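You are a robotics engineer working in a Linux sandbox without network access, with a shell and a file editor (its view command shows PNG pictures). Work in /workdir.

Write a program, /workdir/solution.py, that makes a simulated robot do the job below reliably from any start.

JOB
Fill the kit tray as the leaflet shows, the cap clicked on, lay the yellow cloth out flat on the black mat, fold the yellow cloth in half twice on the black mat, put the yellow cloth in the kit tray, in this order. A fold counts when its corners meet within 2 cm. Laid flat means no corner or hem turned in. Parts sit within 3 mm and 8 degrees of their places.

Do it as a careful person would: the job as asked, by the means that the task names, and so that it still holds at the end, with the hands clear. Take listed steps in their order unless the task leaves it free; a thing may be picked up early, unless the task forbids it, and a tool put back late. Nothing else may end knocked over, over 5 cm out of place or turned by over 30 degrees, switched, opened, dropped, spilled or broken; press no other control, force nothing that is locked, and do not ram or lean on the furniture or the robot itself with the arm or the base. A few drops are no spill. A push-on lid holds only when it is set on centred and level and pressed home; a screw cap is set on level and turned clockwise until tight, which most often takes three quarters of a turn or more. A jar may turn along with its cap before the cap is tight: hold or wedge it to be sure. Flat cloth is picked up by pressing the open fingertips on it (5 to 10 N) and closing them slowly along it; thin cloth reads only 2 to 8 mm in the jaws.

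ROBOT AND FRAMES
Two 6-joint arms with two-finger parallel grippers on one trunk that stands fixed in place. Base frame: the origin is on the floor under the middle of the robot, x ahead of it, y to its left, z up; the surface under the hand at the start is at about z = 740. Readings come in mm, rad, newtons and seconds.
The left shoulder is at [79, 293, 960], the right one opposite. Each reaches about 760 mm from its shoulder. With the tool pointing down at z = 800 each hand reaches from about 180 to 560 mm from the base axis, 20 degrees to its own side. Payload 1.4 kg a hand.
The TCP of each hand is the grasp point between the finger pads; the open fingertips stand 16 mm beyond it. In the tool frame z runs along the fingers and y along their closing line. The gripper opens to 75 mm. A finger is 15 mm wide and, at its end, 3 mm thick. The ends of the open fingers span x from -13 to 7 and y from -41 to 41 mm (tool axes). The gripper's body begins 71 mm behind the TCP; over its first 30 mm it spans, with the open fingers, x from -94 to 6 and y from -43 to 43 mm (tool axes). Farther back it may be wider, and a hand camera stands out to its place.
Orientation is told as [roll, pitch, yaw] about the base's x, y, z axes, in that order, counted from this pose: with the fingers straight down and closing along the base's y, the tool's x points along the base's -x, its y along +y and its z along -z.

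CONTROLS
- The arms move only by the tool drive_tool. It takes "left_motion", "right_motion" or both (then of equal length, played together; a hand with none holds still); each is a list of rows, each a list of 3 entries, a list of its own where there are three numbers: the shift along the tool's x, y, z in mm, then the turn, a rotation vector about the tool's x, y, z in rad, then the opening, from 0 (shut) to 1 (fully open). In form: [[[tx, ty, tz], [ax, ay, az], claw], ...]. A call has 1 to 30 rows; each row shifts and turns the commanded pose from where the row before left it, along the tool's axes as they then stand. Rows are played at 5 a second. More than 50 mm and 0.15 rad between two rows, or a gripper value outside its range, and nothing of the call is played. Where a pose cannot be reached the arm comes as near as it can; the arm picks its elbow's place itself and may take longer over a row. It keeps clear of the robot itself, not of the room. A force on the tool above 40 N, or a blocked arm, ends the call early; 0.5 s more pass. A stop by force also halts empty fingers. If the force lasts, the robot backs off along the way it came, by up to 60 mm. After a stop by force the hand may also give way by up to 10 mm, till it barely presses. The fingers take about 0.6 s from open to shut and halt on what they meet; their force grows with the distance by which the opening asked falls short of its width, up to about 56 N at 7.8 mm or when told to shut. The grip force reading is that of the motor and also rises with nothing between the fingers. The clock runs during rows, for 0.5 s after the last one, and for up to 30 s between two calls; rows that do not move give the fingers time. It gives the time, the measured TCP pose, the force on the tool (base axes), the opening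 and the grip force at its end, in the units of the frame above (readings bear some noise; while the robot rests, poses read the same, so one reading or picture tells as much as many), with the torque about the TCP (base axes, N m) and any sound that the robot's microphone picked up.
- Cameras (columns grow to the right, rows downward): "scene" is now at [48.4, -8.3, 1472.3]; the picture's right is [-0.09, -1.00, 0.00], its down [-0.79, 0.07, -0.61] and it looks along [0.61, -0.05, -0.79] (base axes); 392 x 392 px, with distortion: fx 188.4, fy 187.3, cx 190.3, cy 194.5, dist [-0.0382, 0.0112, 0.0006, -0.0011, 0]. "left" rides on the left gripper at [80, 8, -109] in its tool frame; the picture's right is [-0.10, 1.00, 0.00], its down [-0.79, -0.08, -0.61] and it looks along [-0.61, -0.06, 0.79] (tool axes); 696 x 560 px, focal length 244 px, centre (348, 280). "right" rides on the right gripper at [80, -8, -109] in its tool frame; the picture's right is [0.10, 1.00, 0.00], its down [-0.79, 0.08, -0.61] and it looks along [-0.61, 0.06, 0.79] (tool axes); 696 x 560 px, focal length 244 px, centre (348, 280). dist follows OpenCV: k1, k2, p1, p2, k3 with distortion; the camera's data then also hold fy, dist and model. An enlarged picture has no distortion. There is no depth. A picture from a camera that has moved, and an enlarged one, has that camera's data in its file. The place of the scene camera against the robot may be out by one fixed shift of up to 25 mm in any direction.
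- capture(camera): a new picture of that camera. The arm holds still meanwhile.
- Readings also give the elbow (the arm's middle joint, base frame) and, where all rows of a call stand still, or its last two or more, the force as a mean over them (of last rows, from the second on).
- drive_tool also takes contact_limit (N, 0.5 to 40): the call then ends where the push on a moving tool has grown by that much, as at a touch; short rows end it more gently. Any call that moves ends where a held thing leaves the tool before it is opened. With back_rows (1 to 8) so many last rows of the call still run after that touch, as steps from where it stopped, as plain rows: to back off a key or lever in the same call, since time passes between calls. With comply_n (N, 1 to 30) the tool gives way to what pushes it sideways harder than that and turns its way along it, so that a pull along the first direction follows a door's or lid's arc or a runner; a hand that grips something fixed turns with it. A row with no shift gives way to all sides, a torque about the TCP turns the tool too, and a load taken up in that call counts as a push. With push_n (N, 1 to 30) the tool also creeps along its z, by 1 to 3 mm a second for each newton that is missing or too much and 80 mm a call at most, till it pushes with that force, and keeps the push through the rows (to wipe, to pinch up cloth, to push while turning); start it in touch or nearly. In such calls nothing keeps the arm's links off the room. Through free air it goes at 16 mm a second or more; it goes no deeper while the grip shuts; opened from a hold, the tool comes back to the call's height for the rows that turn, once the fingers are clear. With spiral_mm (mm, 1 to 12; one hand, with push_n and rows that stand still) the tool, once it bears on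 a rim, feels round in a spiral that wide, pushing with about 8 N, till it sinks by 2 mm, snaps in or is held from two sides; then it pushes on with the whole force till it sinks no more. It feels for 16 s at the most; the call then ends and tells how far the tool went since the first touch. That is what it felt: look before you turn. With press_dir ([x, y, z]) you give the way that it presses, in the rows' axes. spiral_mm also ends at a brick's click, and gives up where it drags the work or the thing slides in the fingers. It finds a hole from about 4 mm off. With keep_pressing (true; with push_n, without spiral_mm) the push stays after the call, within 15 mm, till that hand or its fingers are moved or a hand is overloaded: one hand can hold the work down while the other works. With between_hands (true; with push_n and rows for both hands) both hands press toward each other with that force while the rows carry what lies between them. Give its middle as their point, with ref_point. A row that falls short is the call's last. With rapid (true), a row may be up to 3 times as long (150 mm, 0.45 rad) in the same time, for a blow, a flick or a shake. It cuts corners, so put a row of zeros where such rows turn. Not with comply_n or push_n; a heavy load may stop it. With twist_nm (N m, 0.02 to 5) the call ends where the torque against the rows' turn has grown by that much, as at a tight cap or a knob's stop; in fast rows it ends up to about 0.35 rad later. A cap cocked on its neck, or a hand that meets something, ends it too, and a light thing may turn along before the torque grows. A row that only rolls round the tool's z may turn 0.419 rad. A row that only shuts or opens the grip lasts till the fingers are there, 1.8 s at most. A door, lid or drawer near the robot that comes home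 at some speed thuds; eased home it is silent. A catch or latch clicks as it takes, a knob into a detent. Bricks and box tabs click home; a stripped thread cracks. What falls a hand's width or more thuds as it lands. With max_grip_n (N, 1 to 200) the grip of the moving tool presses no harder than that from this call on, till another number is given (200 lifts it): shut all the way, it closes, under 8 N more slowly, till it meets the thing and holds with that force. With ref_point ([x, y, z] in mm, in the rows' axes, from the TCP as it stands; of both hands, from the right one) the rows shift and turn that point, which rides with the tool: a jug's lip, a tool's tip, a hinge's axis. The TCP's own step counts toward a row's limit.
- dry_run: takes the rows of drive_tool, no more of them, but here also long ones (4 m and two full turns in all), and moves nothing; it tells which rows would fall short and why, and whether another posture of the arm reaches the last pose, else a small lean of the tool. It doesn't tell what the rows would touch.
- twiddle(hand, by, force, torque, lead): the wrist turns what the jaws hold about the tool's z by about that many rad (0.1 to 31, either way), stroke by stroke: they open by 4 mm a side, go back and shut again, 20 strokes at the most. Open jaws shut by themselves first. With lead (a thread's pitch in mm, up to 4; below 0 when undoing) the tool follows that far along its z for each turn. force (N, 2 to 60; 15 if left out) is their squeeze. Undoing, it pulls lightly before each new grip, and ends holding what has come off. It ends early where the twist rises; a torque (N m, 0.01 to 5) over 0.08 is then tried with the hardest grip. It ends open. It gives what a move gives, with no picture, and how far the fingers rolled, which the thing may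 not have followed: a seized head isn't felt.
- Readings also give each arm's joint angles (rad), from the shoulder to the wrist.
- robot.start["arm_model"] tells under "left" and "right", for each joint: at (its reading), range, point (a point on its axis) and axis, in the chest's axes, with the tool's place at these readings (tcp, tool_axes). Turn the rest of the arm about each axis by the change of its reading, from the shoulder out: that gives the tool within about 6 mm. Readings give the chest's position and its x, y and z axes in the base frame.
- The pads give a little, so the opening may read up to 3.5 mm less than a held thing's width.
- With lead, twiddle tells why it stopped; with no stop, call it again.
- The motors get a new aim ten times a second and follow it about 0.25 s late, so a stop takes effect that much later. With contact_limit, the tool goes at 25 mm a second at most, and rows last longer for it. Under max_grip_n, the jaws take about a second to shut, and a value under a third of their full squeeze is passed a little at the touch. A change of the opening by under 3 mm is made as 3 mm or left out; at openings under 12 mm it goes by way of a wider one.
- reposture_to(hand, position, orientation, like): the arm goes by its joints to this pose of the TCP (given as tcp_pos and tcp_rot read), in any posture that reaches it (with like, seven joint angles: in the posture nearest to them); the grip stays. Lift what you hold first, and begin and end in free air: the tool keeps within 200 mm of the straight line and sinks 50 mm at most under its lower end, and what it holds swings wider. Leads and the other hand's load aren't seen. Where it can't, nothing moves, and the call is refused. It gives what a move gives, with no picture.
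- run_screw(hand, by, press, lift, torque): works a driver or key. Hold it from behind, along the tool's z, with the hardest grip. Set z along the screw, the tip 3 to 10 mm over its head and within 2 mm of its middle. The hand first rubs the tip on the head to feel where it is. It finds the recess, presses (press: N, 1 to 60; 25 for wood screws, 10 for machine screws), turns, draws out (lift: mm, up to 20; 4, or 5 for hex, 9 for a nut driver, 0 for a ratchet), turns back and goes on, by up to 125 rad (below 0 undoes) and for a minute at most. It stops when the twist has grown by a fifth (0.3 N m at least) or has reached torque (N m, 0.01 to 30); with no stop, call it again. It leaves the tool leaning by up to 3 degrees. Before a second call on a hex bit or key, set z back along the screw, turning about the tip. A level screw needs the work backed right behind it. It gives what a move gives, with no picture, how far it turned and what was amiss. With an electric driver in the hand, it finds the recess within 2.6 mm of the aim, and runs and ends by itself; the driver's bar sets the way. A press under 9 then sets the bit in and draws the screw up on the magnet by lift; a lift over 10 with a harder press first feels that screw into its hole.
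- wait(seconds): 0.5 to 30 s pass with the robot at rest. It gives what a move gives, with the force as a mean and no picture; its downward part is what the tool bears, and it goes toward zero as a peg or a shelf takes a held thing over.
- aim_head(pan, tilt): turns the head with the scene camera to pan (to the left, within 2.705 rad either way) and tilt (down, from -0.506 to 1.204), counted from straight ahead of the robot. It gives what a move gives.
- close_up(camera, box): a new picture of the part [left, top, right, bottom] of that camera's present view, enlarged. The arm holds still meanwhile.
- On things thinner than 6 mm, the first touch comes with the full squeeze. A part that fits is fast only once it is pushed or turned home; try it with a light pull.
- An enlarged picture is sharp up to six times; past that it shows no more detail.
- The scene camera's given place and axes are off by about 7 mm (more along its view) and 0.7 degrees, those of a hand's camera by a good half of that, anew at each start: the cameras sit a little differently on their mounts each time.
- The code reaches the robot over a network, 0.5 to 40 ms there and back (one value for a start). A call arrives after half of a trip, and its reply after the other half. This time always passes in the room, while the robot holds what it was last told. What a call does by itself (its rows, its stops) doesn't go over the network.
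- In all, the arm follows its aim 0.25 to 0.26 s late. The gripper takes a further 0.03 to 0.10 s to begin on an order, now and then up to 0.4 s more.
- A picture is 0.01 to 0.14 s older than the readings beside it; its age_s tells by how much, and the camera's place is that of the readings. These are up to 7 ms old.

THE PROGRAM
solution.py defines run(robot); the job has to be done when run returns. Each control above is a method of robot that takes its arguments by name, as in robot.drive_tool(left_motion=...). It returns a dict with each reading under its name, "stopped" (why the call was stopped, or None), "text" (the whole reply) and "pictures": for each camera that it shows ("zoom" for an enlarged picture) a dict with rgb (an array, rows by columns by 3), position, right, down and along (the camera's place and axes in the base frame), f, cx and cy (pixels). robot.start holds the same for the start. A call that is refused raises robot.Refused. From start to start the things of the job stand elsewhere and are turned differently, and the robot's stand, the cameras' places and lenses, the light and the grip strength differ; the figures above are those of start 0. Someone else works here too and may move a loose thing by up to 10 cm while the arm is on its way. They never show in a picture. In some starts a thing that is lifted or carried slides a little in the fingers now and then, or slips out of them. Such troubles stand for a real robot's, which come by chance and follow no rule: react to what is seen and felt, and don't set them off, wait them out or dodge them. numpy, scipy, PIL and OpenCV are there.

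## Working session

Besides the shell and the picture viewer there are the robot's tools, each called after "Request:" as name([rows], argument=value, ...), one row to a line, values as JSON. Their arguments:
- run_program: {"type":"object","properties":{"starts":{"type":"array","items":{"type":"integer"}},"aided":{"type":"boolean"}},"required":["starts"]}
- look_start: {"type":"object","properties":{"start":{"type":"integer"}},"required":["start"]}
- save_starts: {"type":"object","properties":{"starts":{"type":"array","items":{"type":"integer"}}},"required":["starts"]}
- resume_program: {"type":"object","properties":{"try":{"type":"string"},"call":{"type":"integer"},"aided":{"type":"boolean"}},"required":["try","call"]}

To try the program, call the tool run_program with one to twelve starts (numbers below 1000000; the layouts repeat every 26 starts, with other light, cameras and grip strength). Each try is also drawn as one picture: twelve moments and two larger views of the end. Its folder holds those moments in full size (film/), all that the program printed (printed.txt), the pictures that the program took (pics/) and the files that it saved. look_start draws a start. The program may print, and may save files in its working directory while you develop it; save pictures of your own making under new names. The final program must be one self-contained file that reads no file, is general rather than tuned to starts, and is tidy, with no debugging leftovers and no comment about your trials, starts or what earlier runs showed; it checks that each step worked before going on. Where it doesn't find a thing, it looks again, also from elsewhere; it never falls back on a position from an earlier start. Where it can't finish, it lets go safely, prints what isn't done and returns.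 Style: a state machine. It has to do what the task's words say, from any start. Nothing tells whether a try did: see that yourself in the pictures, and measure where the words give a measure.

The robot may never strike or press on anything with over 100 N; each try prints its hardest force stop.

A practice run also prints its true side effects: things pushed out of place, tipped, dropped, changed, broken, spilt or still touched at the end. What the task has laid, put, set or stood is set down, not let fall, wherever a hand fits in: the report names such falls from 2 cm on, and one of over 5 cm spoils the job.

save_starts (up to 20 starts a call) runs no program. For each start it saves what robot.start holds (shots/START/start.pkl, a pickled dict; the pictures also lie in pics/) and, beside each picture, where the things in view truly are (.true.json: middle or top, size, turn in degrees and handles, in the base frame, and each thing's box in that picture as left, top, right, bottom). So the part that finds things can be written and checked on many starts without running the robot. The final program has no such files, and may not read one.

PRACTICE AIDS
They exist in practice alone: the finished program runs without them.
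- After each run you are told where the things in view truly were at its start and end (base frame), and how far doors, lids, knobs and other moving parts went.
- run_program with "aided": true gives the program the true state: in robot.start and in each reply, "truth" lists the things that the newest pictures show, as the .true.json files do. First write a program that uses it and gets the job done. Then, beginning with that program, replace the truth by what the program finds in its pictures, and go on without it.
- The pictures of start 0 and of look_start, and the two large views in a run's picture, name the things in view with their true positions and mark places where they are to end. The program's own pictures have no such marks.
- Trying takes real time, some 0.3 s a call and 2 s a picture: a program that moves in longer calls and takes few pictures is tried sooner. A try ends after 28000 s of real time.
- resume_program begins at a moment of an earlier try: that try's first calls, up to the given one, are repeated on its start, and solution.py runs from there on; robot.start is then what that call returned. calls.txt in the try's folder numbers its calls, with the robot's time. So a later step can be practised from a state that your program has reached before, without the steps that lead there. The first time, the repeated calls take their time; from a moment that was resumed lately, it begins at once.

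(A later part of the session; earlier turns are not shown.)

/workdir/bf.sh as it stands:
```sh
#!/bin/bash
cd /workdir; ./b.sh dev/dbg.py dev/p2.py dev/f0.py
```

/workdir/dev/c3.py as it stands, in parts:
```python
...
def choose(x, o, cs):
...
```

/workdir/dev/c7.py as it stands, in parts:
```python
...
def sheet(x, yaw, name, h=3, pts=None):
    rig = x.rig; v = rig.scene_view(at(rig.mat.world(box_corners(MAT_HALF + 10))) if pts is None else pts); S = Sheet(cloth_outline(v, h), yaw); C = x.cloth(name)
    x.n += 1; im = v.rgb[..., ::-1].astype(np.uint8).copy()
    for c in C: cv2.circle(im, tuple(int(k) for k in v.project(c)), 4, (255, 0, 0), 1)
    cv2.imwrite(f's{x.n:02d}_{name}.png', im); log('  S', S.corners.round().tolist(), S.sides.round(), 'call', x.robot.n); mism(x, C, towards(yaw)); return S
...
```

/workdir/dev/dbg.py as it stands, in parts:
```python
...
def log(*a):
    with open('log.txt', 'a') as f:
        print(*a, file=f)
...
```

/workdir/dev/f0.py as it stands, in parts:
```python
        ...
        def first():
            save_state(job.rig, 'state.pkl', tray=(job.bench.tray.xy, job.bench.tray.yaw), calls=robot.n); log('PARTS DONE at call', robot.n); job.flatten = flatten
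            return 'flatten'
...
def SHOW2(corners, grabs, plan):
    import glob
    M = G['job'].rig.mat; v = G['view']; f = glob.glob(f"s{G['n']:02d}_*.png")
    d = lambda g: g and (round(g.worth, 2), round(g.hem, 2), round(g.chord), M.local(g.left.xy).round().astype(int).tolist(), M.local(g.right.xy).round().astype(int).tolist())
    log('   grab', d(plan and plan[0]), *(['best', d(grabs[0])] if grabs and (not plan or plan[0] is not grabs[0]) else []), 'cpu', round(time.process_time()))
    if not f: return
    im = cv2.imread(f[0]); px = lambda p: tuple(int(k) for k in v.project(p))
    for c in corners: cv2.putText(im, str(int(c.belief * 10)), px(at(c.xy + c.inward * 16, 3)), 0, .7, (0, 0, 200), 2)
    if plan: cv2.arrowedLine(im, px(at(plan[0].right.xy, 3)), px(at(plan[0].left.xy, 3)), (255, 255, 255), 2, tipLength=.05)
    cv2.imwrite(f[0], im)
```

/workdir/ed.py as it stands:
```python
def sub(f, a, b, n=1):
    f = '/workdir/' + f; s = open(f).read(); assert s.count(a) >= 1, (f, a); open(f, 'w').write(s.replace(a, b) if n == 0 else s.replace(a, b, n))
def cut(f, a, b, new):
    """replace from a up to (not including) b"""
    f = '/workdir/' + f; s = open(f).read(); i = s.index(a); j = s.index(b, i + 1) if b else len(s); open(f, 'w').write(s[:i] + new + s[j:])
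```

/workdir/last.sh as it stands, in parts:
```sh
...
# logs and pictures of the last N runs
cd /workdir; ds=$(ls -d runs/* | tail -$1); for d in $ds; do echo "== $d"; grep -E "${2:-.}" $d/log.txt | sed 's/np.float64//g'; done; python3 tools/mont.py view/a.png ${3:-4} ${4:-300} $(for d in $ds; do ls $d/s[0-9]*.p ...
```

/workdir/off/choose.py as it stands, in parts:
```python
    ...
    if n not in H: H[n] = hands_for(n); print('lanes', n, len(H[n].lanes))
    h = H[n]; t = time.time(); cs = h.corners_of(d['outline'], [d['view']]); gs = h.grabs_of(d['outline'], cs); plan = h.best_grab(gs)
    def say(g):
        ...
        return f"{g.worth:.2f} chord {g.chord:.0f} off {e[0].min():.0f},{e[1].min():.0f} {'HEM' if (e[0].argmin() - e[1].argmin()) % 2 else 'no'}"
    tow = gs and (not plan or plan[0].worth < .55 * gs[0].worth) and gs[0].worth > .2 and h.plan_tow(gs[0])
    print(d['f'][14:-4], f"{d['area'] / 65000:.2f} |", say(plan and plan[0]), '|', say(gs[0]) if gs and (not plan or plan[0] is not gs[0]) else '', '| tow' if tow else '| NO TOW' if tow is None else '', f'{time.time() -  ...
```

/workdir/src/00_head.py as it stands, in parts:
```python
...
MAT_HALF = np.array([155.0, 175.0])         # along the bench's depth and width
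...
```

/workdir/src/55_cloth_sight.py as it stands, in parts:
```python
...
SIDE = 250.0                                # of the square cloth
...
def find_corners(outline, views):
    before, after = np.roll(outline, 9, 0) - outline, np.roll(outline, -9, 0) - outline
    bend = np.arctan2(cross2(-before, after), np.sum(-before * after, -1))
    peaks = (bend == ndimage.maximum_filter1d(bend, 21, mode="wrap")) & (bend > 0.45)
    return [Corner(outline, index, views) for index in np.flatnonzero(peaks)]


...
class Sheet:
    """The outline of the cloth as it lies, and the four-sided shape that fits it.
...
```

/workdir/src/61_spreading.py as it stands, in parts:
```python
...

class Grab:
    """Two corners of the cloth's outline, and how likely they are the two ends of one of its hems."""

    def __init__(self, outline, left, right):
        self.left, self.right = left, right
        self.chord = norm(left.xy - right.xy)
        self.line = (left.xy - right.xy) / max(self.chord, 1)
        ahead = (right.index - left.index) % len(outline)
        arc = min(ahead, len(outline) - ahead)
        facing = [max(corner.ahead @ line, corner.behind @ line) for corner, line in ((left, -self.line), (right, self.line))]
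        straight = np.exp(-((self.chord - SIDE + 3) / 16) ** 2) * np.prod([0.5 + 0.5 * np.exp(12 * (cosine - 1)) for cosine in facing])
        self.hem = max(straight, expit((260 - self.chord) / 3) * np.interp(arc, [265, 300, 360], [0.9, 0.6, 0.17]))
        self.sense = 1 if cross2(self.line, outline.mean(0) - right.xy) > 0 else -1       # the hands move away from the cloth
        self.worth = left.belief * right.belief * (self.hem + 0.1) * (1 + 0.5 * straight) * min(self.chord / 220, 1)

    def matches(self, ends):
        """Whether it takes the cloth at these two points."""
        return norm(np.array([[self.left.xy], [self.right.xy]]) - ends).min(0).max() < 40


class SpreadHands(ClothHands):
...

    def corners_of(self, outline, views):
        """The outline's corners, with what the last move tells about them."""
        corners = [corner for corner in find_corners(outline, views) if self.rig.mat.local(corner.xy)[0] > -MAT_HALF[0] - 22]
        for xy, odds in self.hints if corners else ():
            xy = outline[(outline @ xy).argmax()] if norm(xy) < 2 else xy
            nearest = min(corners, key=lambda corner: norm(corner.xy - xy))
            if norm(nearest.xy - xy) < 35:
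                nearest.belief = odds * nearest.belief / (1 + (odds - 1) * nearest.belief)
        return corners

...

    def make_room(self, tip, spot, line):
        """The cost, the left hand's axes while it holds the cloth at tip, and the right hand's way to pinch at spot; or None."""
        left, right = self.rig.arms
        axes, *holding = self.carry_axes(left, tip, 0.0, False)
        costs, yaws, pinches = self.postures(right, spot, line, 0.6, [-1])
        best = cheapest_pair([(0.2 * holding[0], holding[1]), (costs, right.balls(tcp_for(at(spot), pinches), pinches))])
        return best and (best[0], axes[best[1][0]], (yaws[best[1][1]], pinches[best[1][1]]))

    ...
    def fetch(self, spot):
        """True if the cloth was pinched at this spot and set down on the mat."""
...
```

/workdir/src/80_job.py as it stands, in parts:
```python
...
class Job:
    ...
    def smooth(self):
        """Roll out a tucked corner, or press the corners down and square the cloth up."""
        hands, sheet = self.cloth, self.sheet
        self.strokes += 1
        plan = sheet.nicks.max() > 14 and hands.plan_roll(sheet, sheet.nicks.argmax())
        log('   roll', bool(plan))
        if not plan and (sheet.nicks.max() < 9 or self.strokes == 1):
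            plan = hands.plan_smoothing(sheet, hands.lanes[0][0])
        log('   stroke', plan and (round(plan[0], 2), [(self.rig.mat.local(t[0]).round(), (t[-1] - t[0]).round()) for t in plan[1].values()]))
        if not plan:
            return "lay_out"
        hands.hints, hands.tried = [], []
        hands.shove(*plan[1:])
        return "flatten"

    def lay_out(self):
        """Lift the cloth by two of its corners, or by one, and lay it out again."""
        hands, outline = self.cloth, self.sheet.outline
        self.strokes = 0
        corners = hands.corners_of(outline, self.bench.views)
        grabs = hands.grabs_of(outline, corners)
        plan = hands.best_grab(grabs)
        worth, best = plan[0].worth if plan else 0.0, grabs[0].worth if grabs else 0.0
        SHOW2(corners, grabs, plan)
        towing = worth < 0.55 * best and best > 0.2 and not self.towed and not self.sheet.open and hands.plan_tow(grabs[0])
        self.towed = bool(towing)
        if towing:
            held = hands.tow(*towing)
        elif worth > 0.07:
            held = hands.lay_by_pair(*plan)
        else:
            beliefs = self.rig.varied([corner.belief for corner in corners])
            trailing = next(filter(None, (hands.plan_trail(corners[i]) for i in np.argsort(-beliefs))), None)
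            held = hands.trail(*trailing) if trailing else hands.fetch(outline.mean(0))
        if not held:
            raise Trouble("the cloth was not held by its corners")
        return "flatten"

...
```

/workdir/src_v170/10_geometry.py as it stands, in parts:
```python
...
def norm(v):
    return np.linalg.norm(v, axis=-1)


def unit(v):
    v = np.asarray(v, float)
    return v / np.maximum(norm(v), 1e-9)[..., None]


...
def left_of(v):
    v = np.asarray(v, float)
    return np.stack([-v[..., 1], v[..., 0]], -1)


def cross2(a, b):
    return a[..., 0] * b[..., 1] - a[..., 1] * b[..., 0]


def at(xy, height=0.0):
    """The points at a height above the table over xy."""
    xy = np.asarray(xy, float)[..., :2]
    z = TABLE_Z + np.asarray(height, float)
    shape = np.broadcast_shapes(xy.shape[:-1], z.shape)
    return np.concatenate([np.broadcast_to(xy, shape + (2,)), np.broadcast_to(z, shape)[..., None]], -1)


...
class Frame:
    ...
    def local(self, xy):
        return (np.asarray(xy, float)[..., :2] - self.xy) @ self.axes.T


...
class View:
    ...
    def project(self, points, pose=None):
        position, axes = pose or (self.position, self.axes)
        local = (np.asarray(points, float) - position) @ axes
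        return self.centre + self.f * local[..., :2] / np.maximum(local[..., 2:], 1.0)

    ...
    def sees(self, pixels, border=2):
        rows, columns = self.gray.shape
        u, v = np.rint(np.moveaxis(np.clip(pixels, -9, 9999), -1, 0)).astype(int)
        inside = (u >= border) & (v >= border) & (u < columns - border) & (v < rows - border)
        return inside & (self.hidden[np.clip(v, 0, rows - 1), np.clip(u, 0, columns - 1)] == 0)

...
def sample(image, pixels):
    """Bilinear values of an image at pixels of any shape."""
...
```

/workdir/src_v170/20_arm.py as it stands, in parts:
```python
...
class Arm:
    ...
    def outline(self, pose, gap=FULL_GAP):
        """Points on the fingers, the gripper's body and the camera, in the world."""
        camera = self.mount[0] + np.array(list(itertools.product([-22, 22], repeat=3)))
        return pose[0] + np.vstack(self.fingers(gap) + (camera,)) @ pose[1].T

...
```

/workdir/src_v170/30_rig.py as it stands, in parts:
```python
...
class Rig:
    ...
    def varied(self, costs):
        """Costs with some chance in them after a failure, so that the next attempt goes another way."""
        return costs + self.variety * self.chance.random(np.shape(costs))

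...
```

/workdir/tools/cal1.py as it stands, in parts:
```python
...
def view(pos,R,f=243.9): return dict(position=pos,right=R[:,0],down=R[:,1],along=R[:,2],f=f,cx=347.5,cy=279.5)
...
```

```bash
cd /workdir; python3 - <<'P'
from ed import *
f='src/61_spreading.py'
cut(f, 'class Grab:', '    def matches', '''class Grab:
    """Two corners of the cloth's outline, and how likely they are the two ends of one of its hems.

    A hem is about as long as a side, and it is evenly lit up to its edge where a fold is shaded."""

    def __init__(self, outline, left, right, view):
        self.left, self.right = left, right
        self.chord = norm(left.xy - right.xy)
        self.line = (left.xy - right.xy) / self.chord
        arc = min((np.roll(outline, -a.index, 0)[:(b.index - a.index) % len(outline)] for a, b in ((left, right), (right, left))), key=len)
        pixels = np.array([view.project(at(arc + left_of(unit(np.gradient(arc, axis=0))) * depth, 3))[15:-15] for depth in (4, 14)])
        steps = np.abs(np.diff(np.log(sample(view.gray, pixels) + 1), axis=0))[0, view.sees(pixels).all(0)]
        shading = (steps.sum() + 0.5) / (len(steps) + 5)
        self.worth = expit((260 - self.chord) / 3) * expit(0.65 * np.log(left.belief * right.belief) - np.log(shading + 0.01)
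                                                           - abs(len(arc) - SIDE + 5) / 70 - 2.2)
        self.sense = 1 if cross2(self.line, outline.mean(0) - right.xy) > 0 else -1       # the hands move away from the cloth

''')
cut(f, '    def corners_of', '    def make_room', '''    def corners_of(self, sheet, views):
        """The corners of the cloth's outline, with what the last move tells about them."""
        corners = [corner for corner in find_corners(sheet.outline, views) if self.rig.mat.local(corner.xy)[0] > -MAT_HALF[0] - 22]
        for corner, (xy, odds) in itertools.product(corners, self.hints):
            xy = sheet.outline[(sheet.outline @ xy).argmax()] if norm(xy) < 2 else xy
            if norm(corner.xy - xy) < 30:
                corner.belief = odds * corner.belief / (1 + (odds - 1) * corner.belief)
        return corners

    def grabs_of(self, sheet, corners, view):
        """The pairs of corners, the most promising first.

        A pair that was tried just now counts for less. So does a tucked corner, since it comes out when it trails."""
        grabs = [Grab(sheet.outline, a, b, view) for a, b in itertools.permutations(corners, 2)
                 if norm(a.xy - b.xy) > 150 and unit(a.xy - b.xy)[1] > -0.5]
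        for grab in grabs:
            grab.worth *= 0.4 ** sum(grab.matches(ends) for ends in self.tried) / self.rig.varied(1.0) ** 2
            for corner in (grab.left, grab.right) if sheet.open else ():
                grab.worth *= np.interp(sheet.nicks[norm(sheet.corners - corner.xy).argmin()], [4, 12], [1, 0.4])
        return sorted(grabs, key=lambda grab: -grab.worth)

''')
f='src/80_job.py'
sub(f, '''        corners = hands.corners_of(outline, self.bench.views)
        grabs = hands.grabs_of(outline, corners)''', '''        corners = hands.corners_of(sheet, self.bench.views)
        grabs = hands.grabs_of(sheet, corners, self.bench.views[0])''')
sub(f, "hands, outline = self.cloth, self.sheet.outline", "hands, sheet = self.cloth, self.sheet")
sub(f, "hands.fetch(outline.mean(0))", "hands.fetch(sheet.outline.mean(0))")
sub(f, "not self.towed and not self.sheet.open and", "not self.towed and not sheet.open and")
sub(f, "worth < 0.55 * best and best > 0.2", "worth < 0.6 * best and best > 0.2")
sub(f, "elif worth > 0.07:", "elif worth > 0.1:")
sub('dev/f0.py', "round(g.hem, 2), ", "")
sub('off/choose.py', "cs = h.corners_of(d['outline'], [d['view']]); gs = h.grabs_of(d['outline'], cs)", "sh = Sheet(d['outline']); cs = h.corners_of(sh, [d['view']]); gs = h.grabs_of(sh, cs, d['view'])")
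sub('off/choose.py', ".55 * gs", ".6 * gs")
P
python3 off/choose.py "d['f'].endswith('d01.pkl') and d['area'] < 30000 and int(run) > 130" > /tmp/a.txt 2>&1 & python3 off/choose.py "run == '170' and n in (28, 56) and not d['f'].endswith('d01.pkl')"; wait; cat /tmp/a.txt
```

```text
lanes 28 80
170_start28/d02 0.57 | 0.19 chord 204 off 114,106 no |   0.2s
170_start28/d03 0.38 | 0.58 chord 217 off 2,20 HEM |   0.4s
170_start28/d04 0.50 | 0.53 chord 219 off 28,3 HEM | 0.55 chord 160 off 3,70 HEM  0.6s
170_start28/d05 0.41 | 0.63 chord 219 off 8,1 HEM |   0.3s
170_start28/d07 0.53 | 0.63 chord 226 off 2,2 HEM |   0.2s
170_start28/d08 0.50 | 0.51 chord 216 off 19,2 no | 0.54 chord 196 off 2,2 HEM  0.6s
170_start28/d10 0.52 | 0.56 chord 202 off 2,2 HEM |   0.5s
170_start28/d11 0.51 | 0.56 chord 219 off 3,16 HEM |   0.2s
170_start28/d12 0.49 | 0.54 chord 208 off 2,28 HEM |   0.2s
170_start28/d13 0.41 | 0.52 chord 218 off 2,30 HEM |   0.4s
170_start28/d14 0.37 | 0.47 chord 210 off 2,25 HEM |   0.2s
170_start28/d16 0.74 | 0.64 chord 241 off 2,3 HEM | 0.64 chord 241 off 3,2 HEM  0.2s
170_start28/d17 0.74 | 0.53 chord 212 off 5,2 HEM | 0.53 chord 212 off 2,5 HEM  0.4s
lanes 56 85
170_start56/d02 0.38 | 0.38 chord 196 off 32,1 HEM |   0.4s
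170_start56/d03 0.39 | 0.43 chord 212 off 35,2 HEM |   0.2s
170_start56/d04 0.29 | 0.27 chord 205 off 26,52 no |   0.3s
170_start56/d05 0.51 | 0.41 chord 208 off 12,4 HEM |   0.3s
170_start56/d06 0.52 | 0.49 chord 213 off 12,2 HEM |   0.5s
170_start56/d07 0.86 | 0.64 chord 215 off 1,29 HEM | 0.66 chord 249 off 0,1 HEM  0.5s
170_start56/d08 0.88 | 0.64 chord 246 off 2,5 HEM | 0.66 chord 250 off 2,2 HEM  0.7s
170_start56/d09 0.93 | 0.65 chord 216 off 1,24 HEM |   0.3s
170_start56/d10 0.96 | 0.47 chord 246 off 2,3 HEM | 0.64 chord 251 off 2,2 HEM  0.3s
170_start56/d11 0.99 | 0.61 chord 251 off 1,4 HEM |   0.3s
170_start56/d12 0.98 | 0.53 chord 249 off 2,3 HEM | 0.66 chord 250 off 2,1 HEM  0.3s
170_start56/d14 0.98 | 0.50 chord 245 off 2,2 HEM | 0.61 chord 253 off 2,1 HEM  0.3s
170_start56/d15 1.00 | 0.57 chord 249 off 1,2 HEM |   0.3s
170_start56/d16 1.00 | 0.59 chord 253 off 2,3 HEM | 0.63 chord 252 off 2,1 HEM  1.0s
170_start56/d17 1.01 | 0.63 chord 253 off 1,1 HEM | 0.63 chord 251 off 2,2 HEM  0.9s
lanes 52 86
135_start52/d01 0.31 | 0.61 chord 190 off 1,6 HEM | 0.61 chord 190 off 6,1 HEM  0.2s
lanes 53 84
136_start53/d01 0.31 | None | 0.50 chord 188 off 40,5 no | tow 0.2s
lanes 43 50
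137_start43/d01 0.27 | None | 0.48 chord 196 off 12,6 no | tow 0.5s
lanes 55 27
138_start55/d01 0.32 | 0.42 chord 209 off 17,4 no |   0.2s
lanes 28 80
170_start28/d01 0.30 | 0.51 chord 181 off 37,6 no |   0.3s
lanes 39 65
170_start39/d01 0.21 | 0.18 chord 215 off 29,80 no | 0.31 chord 158 off 12,1 HEM | tow 0.6s
lanes 41 75
170_start41/d01 0.30 | 0.47 chord 165 off 62,4 no |   0.2s
lanes 56 85
170_start56/d01 0.28 | None | 0.47 chord 188 off 60,4 no | tow 0.5s
lanes 59 60
170_start59/d01 0.31 | 0.49 chord 203 off 2,3 HEM | 0.49 chord 203 off 3,2 HEM  0.5s
lanes 98 72
170_start98/d01 0.30 | 0.59 chord 184 off 1,8 HEM | 0.59 chord 184 off 8,1 HEM  0.4s
```

```bash
cd /workdir; for s in 41 98; do sed -n '/STATE halve/,$p' runs/170_start$s/log.txt | sed 's/np.float64//g; s/array//g; s/, /,/g; s/  */ /g' | cut -c1-170; done; sed -n 175,361p src/62_folding.py
```

```text
STATE halve 836.0 35
 halve [ 127. -110.] [0.98 0.2 ] right turn 0.2
 gaps 2.3 2.3
 lean [('left',(0.66),(-0.1)),('right',(0.65),(0.15))]
 laid near [1,3,6] [10,2,6] far [3,2,1] [15,-15,4] tip [18,-109,16] max 264
 swivel near [1,3,7] [10,2,6] far [3,2,1] [15,-15,4] tip [37,-104,6] max 264
STATE quarter 884.5 46
 pin [71. 39.] [0. 1.] 46.0
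 pinned near [1,1,6] [10,2,6] far [2,3,1] [15,-15,4] tip [37,-104,6] max 265
MARK pinned call + 620
 slip gap 2.5 right cost 0.19 [0.7 1.1] [0.8 0.9] floor -1.4
 slip near [2,4,13] [14,7,11] far [2,3,1] [15,-15,4] tip [25,-25,8] max 264
MARK slip call + 631
 down near [1,6,11] [-8,8,7] far [4,2,2] [11,-17,2] tip [-26,-24,11] max 32
 out near [3,4,17] [-13,12,13] far [0,2,1] [7,-16,1] tip [5,-28,66] max 36
STATE pack 924.8 47
 truth [[60,139,1],[79,136,1],[80,139,17],[91,125,13]] top 24.0 open 0.26 pairs [16,18,19,20,26,36]
#14 call 644 area 16250 sides [125. 122. 126. 126.] diag [180. 173.] nicks [8.2 2.9 1.9 2.4] bulge 8.6
 shove None ((0.66),([40.,63.]),-0.75,['left'])
STATE pack 961.1 56
 truth [[105,108,1],[117,92,1],[119,100,11],[119,75,11]] top 20.0 open 0.27 pairs [13,19,20,20,25,37]
#15 call 662 area 16506 sides [127. 122. 125. 128.] diag [184. 171.] nicks [6.2 0.4 2. 1.1] bulge 6.7
MARK pad call + 662
 pin [67. 39.] [-0.1 1. ] 46.0
 slip gap 4.0 right cost 0.25 [0.7 1.1] [0.7 0.9] floor 0.2
 slip near [13,-1,19] [11,-12,18] far [-104,-2,1] [-121,-24,32] tip [36,-24,10] max 42
 over [[121,293,164],[113,282,183],[126,286,182],[103,279,198]] top 217.0 open 0.16 pairs [14,18,20,23,29,41]
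 down [[175,246,6],[172,235,27],[185,240,28],[162,232,42]] top 60.0 open 0.24 pairs [14,18,24,25,28,41]
STATE survey 1026.6 56
STATE inspect 1035.0 56
 truth [[195,257,5],[166,230,5],[183,234,7],[168,233,8]] top 32.0 open 0.26 pairs [5,15,18,26,36,40]
#16 call 707 area 15654 sides [131. 125. 118. 121.] diag [168. 181.] nicks [2.8 5.6 2.8 4. ] bulge 5.3
 bed [[64.0,66.0],[-67.0,69.0],[-52.0,-55.0],[66.0,-55.0]]
STATE halve 752.4 31
 halve [101. -97.] [0.94 0.33] right turn 0.4
 gaps 2.2 2.2
 lean [('left',(0.79),(-0.25)),('right',(0.82),(-0.05))]
 laid near [-7,1,1] [-10,-2,1] far [-15,-5,8] [-3,8,5] tip [17,-107,17] max 257
 swivel near [-7,-6,2] [-10,-9,1] far [-15,-5,8] [-3,8,5] tip [38,-104,7] max 258
STATE quarter 819.5 60
 pin [71. 39.] [0. 1.] 46.0
 pinned near [-7,-6,1] [-10,-9,1] far [-15,-5,8] [-3,8,5] tip [37,-104,7] max 258
MARK pinned call + 576
 slip gap 2.4 right cost 0.19 [0.7 1.1] [0.8 0.9] floor -0.1
 slip near [-5,-3,12] [-8,1,10] far [-15,-5,8] [-3,8,5] tip [21,-26,6] max 256
MARK slip call + 587
 down near [-3,1,13] [-1,9,18] far [-19,-7,2] [-5,8,1] tip [-26,-24,11] max 29
 out near [3,5,5] [-3,15,4] far [-19,-7,3] [-3,8,2] tip [2,-29,58] max 27
STATE pack 860.8 60
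 truth [[27,139,2],[22,143,5],[33,141,4],[18,119,3]] top 19.0 open 0.27 pairs [7,7,11,22,24,27]
#10 call 599 area 17402 sides [135. 125. 132. 125.] diag [182. 183.] nicks [2.2 1.3 3.7 1.2] bulge 4.2
 shove None ((1.67),([-60., 0.]),2.75,['right'])
STATE pack 905.1 73
 truth [[-135,-48,1],[-132,-54,6],[-138,-50,9],[-117,-35,2]] top 17.0 open 0.26 pairs [8,8,9,22,25,27]
#11 call 617 area 16269 sides [123. 123. 126. 126.] diag [178. 173.] nicks [0.3 0.9 0.4 2.3] bulge 2.0
MARK pad call + 617
 pin [84. 33.] [-0.7 0.7] 46.0
 slip gap 4.5 left cost 0.59 [0.7 1.1] [0.8 0.9] floor 2.7
 slip near [27,10,6] [29,10,9] far [-94,14,7] [-82,-9,3] tip [32,-20,10] max 26
 over [[139,279,173],[140,278,174],[143,280,178],[148,303,173]] top 218.0 open 0.16 pairs [2,5,6,24,26,26]
 down [[104,218,10],[105,217,12],[105,220,14],[110,242,7]] top 50.0 open 0.23 pairs [2,4,5,24,25,26]
STATE survey 975.8 74
STATE inspect 983.4 75
 truth [[111,213,5],[112,212,10],[110,213,11],[113,238,7]] top 31.0 open 0.25 pairs [2,5,6,25,25,26]
#12 call 661 area 15161 sides [125. 112. 118. 124.] diag [174. 165.] nicks [4.8 1.4 2.2 1.1] bulge 4.5
 bed [[19.0,99.0],[-76.0,18.0],[-10.0,-72.0],[87.0,-5.0]]
        plans = [next(self.slip_plans(arm, Hem(corners, *ends), PAD_BITE, (-20, 14)), None) for arm in self.rig.arms]
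        return self.best_pinned([plan for plan in plans if plan and self.plan_delivery(plan, pad, bed)])

    def best_place(self, frame, half, turns, worth, pace):
        """Of the places on the mat for a cloth of this half size, the best as (cost, place, plan), or None.

        worth(place, limit) gives (cost, plan) or None; a shift by pace from frame counts as a cost of 1."""
        mat, places, best = self.rig.mat, [], (3.0, None)
        for x, y, turn in zip(*grid(np.arange(-80, 81, 20), np.arange(-105, 106, 21), turns)):
            place = Frame(mat.world([x, y]), frame.yaw + turn)
            if (np.abs(mat.local(place.world(box_corners(half)))) < MAT_HALF - 16).all():
                places.append(((norm(place.xy - frame.xy) + 100 * abs(turn)) / pace, place))
        for effort, place in sorted(places, key=lambda place: place[0]):
            if effort > best[0] - 0.1:
                break
            found = worth(place, best[0] - effort)
            if found is not None and effort + found[0] < best[0]:
                best = (effort + found[0], place, found[1])
        return best[1] and best

    def plan_shove(self, pad, ends, bed):
        """The place and the shove that bring the pad to where it can be gripped well, or None."""
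        def worth(place, limit):
            plan = self.plan_packing(place, place.world(box_corners(PAD_HALF)), ends, bed)
            if plan is None or 2 * plan.cost > limit:
                return None
            turn = wrap(place.yaw - pad.yaw)
            track = np.linspace(pad.xy, place.xy, int(max(abs(turn) / 0.09, norm(place.xy - pad.xy) / 12)) + 2)
            shoves = [(shove[0], {arm: track}, shove[1]) for arm in self.rig.arms if (shove := self.shove_plan({arm: track}, turn))]
            return (2 * plan.cost, min(shoves, key=lambda shove: shove[0])[1:]) if shoves else None

        return self.best_place(pad, PAD_HALF, np.arange(-12, 13) * 0.25, worth, 400.0)

    def plan_halving(self, corners, bed):
        """How two hands pinch the flat cloth on its middle line and lay it down doubled, or None.

        Gives the spots, the postures, the turn, the paths and the plan for the second fold."""
        left, right = self.rig.arms
        middles, options = (corners + np.roll(corners, -1, 0)) / 2, []
        for i, side, folder in itertools.product(range(4), (1, -1), self.rig.arms):
            line = unit(middles[i] - middles[i - 2])
            spots = {left: middles[i] - line * 18, right: middles[i - 2] + line * 18}
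            frame, span = Frame(corners.mean(0), heading(line) - np.pi / 2), norm(spots[left] - spots[right]) / 2 - 1
            pinch = self.plan(spots, dict.fromkeys(spots, left_of(line)), senses={folder: -folder.side})
            if pinch is None:
                continue

            def worth(place, limit):
                fold = self.plan_quartering(folder, place, side)
                if fold is None or fold.cost > limit:
                    return None
                paths = {arm: [at(place.world([side * (back + RIDGE - STRIP_HALF[0]), arm.side * span]), height)
                               for back, height in ((165, 135), (150, 100), (50, 34), (0, 20))] for arm in spots}
                turn = place.yaw - frame.yaw
                return fold.cost + self.carry_cost(paths, turn, trail=fold.hem.along), (spots, pinch[1], turn, paths, fold)

            self.adopt(pinch[1])
            found = self.best_place(frame, STRIP_HALF, np.arange(-6, 7) * 0.2, worth, 600.0)
            if found is not None:
                options.append((pinch[0] + found[0], found[2]))
        best = (np.inf, None)
        for cost, plan in sorted(options, key=lambda option: option[0]):
            packing = cost + 0.3 < best[0] and self.plan_shove(*plan[-1].hem.pad(), bed)
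            if packing and cost + packing[0] / 2 < best[0]:
                best = (cost + packing[0] / 2, plan)
        return best[1]

    def halve(self, spots, ways, turn, paths, fold):
        """Make the first fold, and leave one finger under its end; False if the cloth was not caught."""
        rig, arm = self.rig, fold.arm
        self.approach(spots, ways, 56)
        if not self.pinch(spots, 56):
            self.spread({hand: self.axes[hand][:2, 1] for hand in spots}, 20)
            return False
        log('   gaps', rig.left.gap, rig.right.gap)
        self.carry({hand: [self.tip(hand) + UP * 130, path[0]] for hand, path in paths.items()}, turn)
        self.carry({hand: path[1:] for hand, path in paths.items()}, trail=fold.hem.along)
        rig.settle(*spots)
        log('   lean', [(hand.name, (hand.goal[1][:2, 2] @ fold.hem.along).round(2), (hand.goal[1][:2, 2] @ fold.hem.inward).round(2)) for hand in spots]); REL('laid', fold)
        if not self.holds(*spots):
            return False
        tip, axes = jaw_tip(arm), arm.goal[1]
        gaps = np.linspace(3, JAW_GAP, 6)
        rig.play({arm: rig.joint_path(arm, [(jaw_tcp(tip, tip[2] - TABLE_Z, axes, gap), axes) for gap in gaps])}, {arm: gaps / FULL_GAP})
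        self.holding.discard(arm)
        self.follow({arm: [(jaw_tcp(fold.doorstep(26), 6, fold.axes(0)), fold.axes(0))]}, step=12); REL('swivel', fold)
        self.withdraw(rig.other(arm))
        return True

    def skim(self, arm, stations, rows):
        """Take the lower fingertip through (xy, height, axes), a few at a time, holding it to its line.

        A fingertip that touches the mat digs in, so it is raised a little whenever it does."""
        lead, first, raised = np.zeros(3), 0, 0.0
        while first < len(stations):
            part = stations[first:first + rows]
            path = self.rig.joint_path(arm, [(jaw_tcp(xy, height + raised, axes) + lead, axes) for xy, height, axes in part])
            if self.rig.play({arm: path}, contact_limit=16):
                lead = lead + np.clip(0.6 * (at(part[-1][0], part[-1][1] + raised) - jaw_tip(arm)), -1.5, 1.5)
                first, raised = first + rows, raised + 0.7 * (arm.force[2] > 8)
            else:
                raised += 1.0
                self.rig.shift(arm, UP * 2)
            if raised > 4:
                raise Trouble("a finger stuck on the mat")

    def pin(self, plan):
        other, (spot, axes, opening) = self.rig.other(plan.arm), plan.pin
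        log('   pin', ((spot - plan.hem.folded) @ np.c_[plan.hem.inward, plan.hem.along]).round(), (axes[:2, 1] @ np.c_[plan.hem.inward, plan.hem.along]).round(1), opening)
        self.approach({other: spot}, {other: (0, axes)}, opening)
        self.hover({other: spot}, 25)
        self.rig.settle(other, within=3)
        self.hover({other: spot}, 4, step=7)
        self.slide({other: (spot, spot)}, 8, rows=2)

    def feel_floor(self, arm, xy, axes):
        """Touch the mat with the lower fingertip; gives the height at which that seems to be."""
        touch = self.rig.joint_path(arm, [(jaw_tcp(xy, 0, axes), axes)])[0]
        self.rig.play({arm: [(arm.aim + touch) / 2, touch] + [touch + arm.give(touch, -UP * 5)] * 2})
        return jaw_tip(arm)[2] - TABLE_Z

    def enter(self, plan):
        """Slip the lower finger under the fold from outside; gives the floor's height."""
        rig, arm, axes = self.rig, plan.arm, plan.axes(0)
        outside, inside = plan.doorstep(-20), plan.doorstep(14)
        above, near = rig.joint_path(arm, [(jaw_tcp(outside, height, axes), axes) for height in (50, 12)])
        rig.swing({arm: above}, claws={arm: JAW_GAP / FULL_GAP})
        rig.play({arm: [(above + near) / 2, near]})
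        rig.settle(arm)
        floor = self.feel_floor(arm, outside, axes)
        heights = floor + 2.2 + np.array([2.5, 2, 1, 0.5, 0, 0, 0, 0, 0, 0.5, 1, 1])
        self.skim(arm, [(xy, height, axes) for xy, height in zip(np.linspace(outside, inside, 12), heights)], 2)
        return floor

    def slip(self, plan, floor, thickness):
        """Run the lower finger along the hem and grip; True if the jaws hold all layers, which are at least this thick."""
        rig, arm, hem, other = self.rig, plan.arm, plan.hem, self.rig.other(plan.arm)
        inside = jaw_tip(arm)[:2]
        drift = hem.inward * ((plan.spot - inside) @ hem.inward)
        self.skim(arm, [(inside + (plan.spot - inside - drift) * share + drift * min(3 * share, 1), floor + 3.5,
                         plan.axes([min(3 * share, 1), 0])) for share in np.linspace(0, 1, 13)[1:]], 4)
        shares = np.minimum(np.arange(8) / 5, 1)
        turns, gaps = [plan.axes([1, share]) for share in shares], JAW_GAP + (3 - JAW_GAP) * shares
        shutting = rig.joint_path(arm, [(jaw_tcp(plan.spot, floor + 4, axes, gap), axes) for axes, gap in zip(turns, gaps)])
        rig.play({arm: shutting}, {arm: (gaps - 3) / FULL_GAP})
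        self.adopt({arm: (0, turns[-1])})
        self.holding.add(arm)
        log('   slip gap', arm.gap, arm.name, 'cost', round(plan.cost, 2), plan.entry.round(1), plan.grip.round(1), 'floor', round(floor, 1)); REL('slip', plan)
        if not (held := arm.gap >= thickness):
            self.slip_out(arm, np.r_[-towards(hem.way(plan.grip[0])) * 26, 5])
        self.hover({other: plan.pin[0]}, 6)
        for _ in range(2):
            rig.edge_away(other)
        rig.park(other)
        return held

    def slip_out(self, arm, way):
        """Open the jaws and draw the lower finger this way out from under the cloth."""
        position, axes = arm.goal
        position = position + axes[:, 1] * np.sign(axes[2, 1]) * 8
        self.follow({arm: [(position, axes)]}, claws={arm: 20 / FULL_GAP}, step=4)
        self.holding.discard(arm)
        self.follow({arm: [(position + way, axes)]}, step=8)
        self.rig.play({arm: np.linspace(arm.aim, self.rig.raised(arm, arm.aim, 45), 6)[1:]})

    def quarter(self, plan):
        """With a finger under the strip's end, make the second fold; False if the jaws did not get both layers."""
        self.pin(plan); REL('pinned', plan); MARK('pinned', plan=plan)
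        if not self.slip(plan, self.feel_floor(plan.arm, plan.doorstep(26), plan.axes(0)), 1.9):
            return False
        MARK('slip', plan=plan); self.follow({plan.arm: plan.poses})
        self.rig.settle(plan.arm); REL('down', plan)
        self.slip_out(plan.arm, plan.exit); REL('out', plan)
        return True

    def deliver(self, plan):
        """Grip the pad and lay it in the bed; False if the jaws did not get all layers."""
        rig, arm = self.rig, plan.arm
        MARK('pad', plan=plan); self.pin(plan)
        if not self.slip(plan, self.enter(plan), 3.9):
            return False
        rig.shift(arm, UP * 45)
        rig.swing({arm: rig.joint_path(arm, plan.poses[:1])[0]}); CLOTH('   over')
        self.follow({arm: plan.poses[1:]}, step=12)
        rig.settle(arm); CLOTH('   down')
        self.slip_out(arm, plan.exit)
        return True
```

```bash
cd /workdir; grep -n "STATE\|TROUBLE\|insert\|set_down\|  in \|dipped\|lined\|tray seen\|fetch" runs/170_start51/log.txt | head -48 | cut -c1-130; sed -n '/^class Drag/,$p' src/59_parts.py
```

```text
1:STATE calibrate 0.0 0
2:STATE survey 67.9 5
3:STATE fill 68.7 6
4:spray insert right tilt 0.4 [519. -52. 744.]
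7:   in hand [-0.6  0.2  0. ] [ 0. -0. -0.] [np.float64(0.77), np.float64(0.75)]
10:   lined up 7 [-0.  0.] height 3.6
11:   dipped 12.5 [-0.5 -0.1 -4.2] [-4.9 -2.   2.9]
12:   in -2.4 [0.7 0.4 0.9] 0
13:STATE survey 100.6 7
14:STATE fill 106.7 8
15:cap insert right tilt 0.5 [514. -55. 810.]
18:   in hand [-2.4  0.3  3.3] [-0.   0.5  0. ] [np.float64(0.96), np.float64(0.82)]
21:   lined up 6 [-0.5 -0.3] height 7.6
22:   dipped -1.0 [-1.  -0.5 -1.5] [-0.1  0.3  2. ]
23:   lined up 5 [ 0.2 -0.1] height 10.0
24:   dipped 9.0 [-0.2 -1.  -7. ] [-1.4 -1.7  1.2]
25:   in 0.6 [1.8 1.2 0.4] 0
27:STATE survey 145.4 9
28:STATE fill 150.8 10
29:brush insert right tilt 0.3 [557. -94. 744.]
32:   in hand [-1.2 -0.3  1.9] [ 0.1 -0.3 -0. ] [np.float64(0.78), np.float64(0.78)]
35:   lined up 2 [0.4 0. ] height 8.2
36:   dipped 5.5 [-1.3 -0.5 -4.4] [-10.5  -4.3   0.6]
37:   in 17.2 [3.9 1.8 9.7] 0
40:STATE survey 178.0 10
41:STATE fill 184.1 10
42:tube insert right tilt 0.4 [ 598. -131.  744.]
45:   in hand [-3.3  0.1  3.8] [-0.  -0.1  0. ] [np.float64(1.0), np.float64(0.82)]
48:   lined up 9 [0.1 0.6] height 3.6
49:   dipped 5.5 [-1.2 -0.  -5.6] [-3.1 -0.5  1.6]
50:   in 14.5 [ 0.9 -0.6  6.8] 0
53:STATE survey 216.3 11
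54:STATE place_tray 222.6 11
55:   tray seen [ 3.8 -9.1] 0.59
56:TROUBLE the tray did not follow the hand
57:STATE survey 235.1 11
58:STATE place_tray 235.8 12
59:   tray seen [  3.  -10.8] 0.58
60:TROUBLE the tray did not follow the hand
61:STATE survey 248.3 12
62:STATE place_tray 249.0 12
63:   tray seen [  3.8 -10.7] 0.56
64:TROUBLE the tray did not follow the hand
65:STATE survey 261.5 12
66:STATE place_tray 262.2 12
67:   tray seen [ 4.3 -7.8] 0.61
68:TROUBLE the tray did not follow the hand
69:STATE survey 274.7 12
class Drag:
    """A way for an arm to slide the tray to a target, holding it by a wall of its bed."""

    WALLS = ([([x, y], np.pi / 2) for x in (-92.5, 92.5) for y in (-95, -65, -35, -5)]
             + [([x, -122.5], 0.0) for x in (-60, -20, 20, 60)])
    OPENING = 30.0

    def __init__(self, rig, tray, target):
        self.rig, self.target, self.cost = rig, target, np.inf
        self.trays = [Tray(tray.xy + (target.xy - tray.xy) * share, tray.yaw + wrap(target.yaw - tray.yaw) * share)
                      for share in np.linspace(0, 1, 6)]
        index, turns, tilts = grid(range(len(self.WALLS)), [0, np.pi], np.arange(-8, 9) * 0.1)
        spots, along = (np.array(values)[index] for values in zip(*self.WALLS))
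        axes = np.array([hand_axes(tray.yaw + along + turns, tilts) for tray in self.trays])
        positions = tcp_for(np.array([at(tray.world(spots), 13) for tray in self.trays]), axes)
        loose = [part.name for part in PARTS if not part.name in rig.obstacles or (np.abs(tray.local(rig.obstacles[part.name][0].xy)) > Tray.HALF).any()]
        clear = np.minimum(rig.clearance(positions[0], axes[0], ["bed", "near rim", "far rim", "end rim"] + loose, skim=10, gap=self.OPENING),
                           rig.clearance(positions[-1], axes[-1], [*tray.obstacles(), *(part.name for part in PARTS)], skim=10, gap=self.OPENING))
        for arm in rig.arms:
            room = np.minimum(*(arm.rough_joints(positions - axes[..., 2] * back, axes)[1].min(0) for back in (-8, 60)))
            cost = np.where((room > 0.1) & (clear > 8), 0.5 * tilts ** 2 + 0.08 / np.maximum(room, 0.01) + 3 / np.maximum(clear, 1), np.inf)
            if cost.min() < self.cost:
                self.cost, self.arm = cost.min(), arm
                self.poses = list(zip(positions[:, cost.argmin()], axes[:, cost.argmin()]))

    def sweeps(self, part, xy):
        """Whether the tray or the hand would come near the part if it stood at these places."""
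        balls = Arm.hand_balls(self.OPENING)
        centres = np.vstack([position + balls[:, :3] @ axes.T for position, axes in self.poses])
        beyond = np.stack(np.broadcast_arrays(norm(xy[..., None, :] - centres[:, :2]) - part.radius, centres[:, 2] - TABLE_Z - part.height), -1)
        by_hand = (norm(np.maximum(beyond, 0)) - np.tile(balls[:, 3], len(self.poses))).min(-1)
        by_tray = np.min([norm(np.maximum(np.abs(tray.local(xy)) - Tray.HALF, 0)) for tray in self.trays], 0) - part.radius
        return np.minimum(by_hand, by_tray) < 22

    def run(self):
        """True if the hand got hold of the wall and slid it all the way."""
        rig, arm = self.rig, self.arm
        position, axes = self.poses[0]
        rig.park(rig.other(arm))
        rig.swing({arm: rig.joint_path(arm, [(position - axes[:, 2] * 60, axes)])[0]}, claws={arm: self.OPENING / FULL_GAP})
        view = rig.hand_zoom(arm, self.trays[0].foam_corners())
        seen, _, share = self.trays[0].fitted(view, 12, 3)
        offset = seen.world(self.trays[0].local(position)) - position[:2]
        log('   tray seen', offset.round(1), round(share, 2)); SNAP(view)
        if norm(offset) > 8 and share > 0.35:
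            return False
        rig.line(arm, (position, axes), step=8)
        rig.settle(arm, within=3)
        rig.grip({arm: 0}, 7, max_grip_n=45)
        log('   wall', arm.gap, (arm.pose[0] - position).round(1))
        done = 2 < arm.gap < 9 and rig.line(arm, *self.poses[1:], step=8)
        arm.relax()
        rig.grip({arm: self.OPENING / FULL_GAP}, max_grip_n=200)
        rig.shift(arm, -arm.goal[1][:, 2] * 60, step=12)
        return done
```

```bash
cd /workdir; python3 - <<'P'
import cv2, glob, numpy as np
a=[cv2.imread(f) for f in sorted(glob.glob('/workdir/runs/170_start51/film/*'))]
b=sorted(glob.glob('/workdir/runs/170_start51/pics/*zoom.png')); c=sorted(glob.glob('/workdir/runs/170_start34/pics/*zoom.png'))
print(len(b), len(c), b[-3:], c[-10:])
R=lambda f: cv2.resize(cv2.imread(f),(330,330))
cv2.imwrite('/workdir/view/b.png', np.vstack([np.hstack([R(f) for f in b[-5:]]), np.hstack([R(f) for f in c[-9:-4]])]))
P
sed -n '/^class Part/,$p' src/40_tray.py | sed -n '/def find/,/^    def [a-z_]*(self.*XXX/p' | head -75
```

```text
141 439 ['/workdir/runs/170_start51/pics/443_zoom.png', '/workdir/runs/170_start51/pics/444_zoom.png', '/workdir/runs/170_start51/pics/447_zoom.png'] ['/workdir/runs/170_start34/pics/557_zoom.png', '/workdir/runs/170_start34/pics/558_zoom.png', '/workdir/runs/170_start34/pics/559_zoom.png', '/workdir/runs/170_start34/pics/560_zoom.png', '/workdir/runs/170_start34/pics/561_zoom.png', '/workdir/runs/170_start34/pics/563_zoom.png', '/workdir/runs/170_start34/pics/564_zoom.png', '/workdir/runs/170_start34/pics/565_zoom.png', '/workdir/runs/170_start34/pics/566_zoom.png', '/workdir/runs/170_start34/pics/567_zoom.png']
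    def find(self, view, allowed):
        """The part's pose on the bench, where allowed(xy) is true, or None."""
        feet, axes = self.guesses(view)
        feet, axes = feet[allowed(feet[:, :2])], axes[allowed(feet[:, :2])]
        if len(feet) == 0:
            return None
        scores = self.scores(view, feet, axes) - 0.05 * (axes[:, 2] < 0.5)
        fits = []
        for choice in (axes[:, 2] > 0.5, axes[:, 2] < 0.5):
            best = np.argmax(np.where(choice, scores, -1))
            if choice[best] and scores[best] > max(self.LIKELY, scores.max() - 0.2):
                foot, axis = feet[best], axes[best]
                pose, share = self.fit(view, lambda x: (foot + x[:3], rot_z(x[3]) @ axis), [6, 6, 0.5, 0.2], 5)
                fits.append((share + 0.1 * axis[2], pose))
        share, pose = max(fits, key=lambda fit: fit[0], default=(0, None))
        return pose if share > 0.28 else None


class WhitePart(Part):
    """A plain white cylinder, known by its outline alone."""

    LIKELY = 0.78

    def __init__(self, name, radius, height):
        super().__init__(name, radius, height, None, None)

    def tone(self, view):
        """Brightness, and how much redder than the greenish bench."""
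        gray, rgb = (cv2.GaussianBlur(image, (0, 0), max(0.5, view.f / size)) for image, size in ((view.gray, 700), (view.rgb, 500)))
        return np.dstack([np.log(gray + 5), 5 * (rgb[..., 0] - rgb[..., 1]) / (gray + 40)])

    def outline(self, eye, feet, axes, count):
        """Points and outward directions round the end that faces the eye, along the sides and round the far end."""
        near = np.sum((eye - feet) * axes, -1)[..., None, None] > self.height / 2
        sides, normals = self.surface(eye, feet, axes, np.zeros(3), np.array([0.0, 1.0, -1.0]))
        front, axes = normals[..., :1, :], axes[..., None, :]
        angles = np.r_[np.linspace(-np.pi, np.pi, 2 * count, endpoint=False), np.linspace(-1, 1, count // 2)][:, None]
        rings = np.cos(angles) * front + np.sin(angles) * np.cross(axes, front)
        heights = self.height * np.where(np.arange(len(angles))[:, None] < 2 * count, near, ~near)
        steps = np.repeat(np.linspace(3, self.height - 3, count // 2), 2)[:, None]
        pick = [1, 2] * (count // 2)
        points = [feet[..., None, :] + axes * heights + rings * (self.radius - 0.2), sides[..., pick, :] + axes * steps]
        return np.concatenate(points, -2), np.concatenate([rings, normals[..., pick, :]], -2)

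    def contour(self, eye, foot, axis):
        points, outward = self.outline(eye, foot, axis, 16)
        return points, np.where(np.arange(len(points))[:, None] < 40, np.cross(axis, outward), axis), outward

    @staticmethod
    def is_edge(inner, outer):
        return unit(outer - inner) * (norm(outer - inner) > 0.03)[..., None]

    def guesses(self, view):
        light = (view.gray > 0.5 * np.percentile(view.gray, 90)) & (np.ptp(view.balanced, axis=-1) < 0.3 * view.gray)
        pixels = np.argwhere(light & (view.hidden == 0))[:, ::-1]
        tops = at(np.unique(np.rint(view.on_table(pixels, self.height) / 1.5), axis=0) * 1.5, self.height)
        inner, outer = (sample(self.tone(view), view.project(tops[:, None] + at(towards(np.arange(10) * np.pi / 5) * radius, -TABLE_Z)))
                        for radius in (self.radius - 2.5, self.radius + 2.5))
        disc = np.clip(norm(inner - outer) / 0.05, 0, 1).mean(1) - 3 * norm(inner.std(1))
        feet = at(tops[np.argsort(-disc)[:1500]])
        return feet, 0 * feet + UP

    def scores(self, view, feet, axes):
        points, outward = self.outline(view.position, feet, axes, 8)
        pixels = [view.project(points + outward * step) for step in (-2.0, 2.0)]
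        inner, outer = (sample(self.tone(view), values) for values in pixels)
        edges = np.clip(norm(np.maximum(inner - outer, [0.5, 0] * (outer - inner))) / 0.06, 0, 1) * view.sees(pixels[0])
        return edges.mean(1) - 2 * norm(inner[:, :16].std(1))


SPRAY = Part("spray", 16.0, 87.0, blueness, [(0.0, 27.5), (55.7, 63.0)])
TUBE = Part("tube", 13.0, 66.0, greenness, [(0.0, 55.5)])
BRUSH = Part("brush", 10.2, 72.0, redness, [(0.0, 42.7)])
CAP = WhitePart("cap", 12.4, 26.0)
PARTS = (SPRAY, CAP, BRUSH, TUBE)            # in the leaflet's order
```

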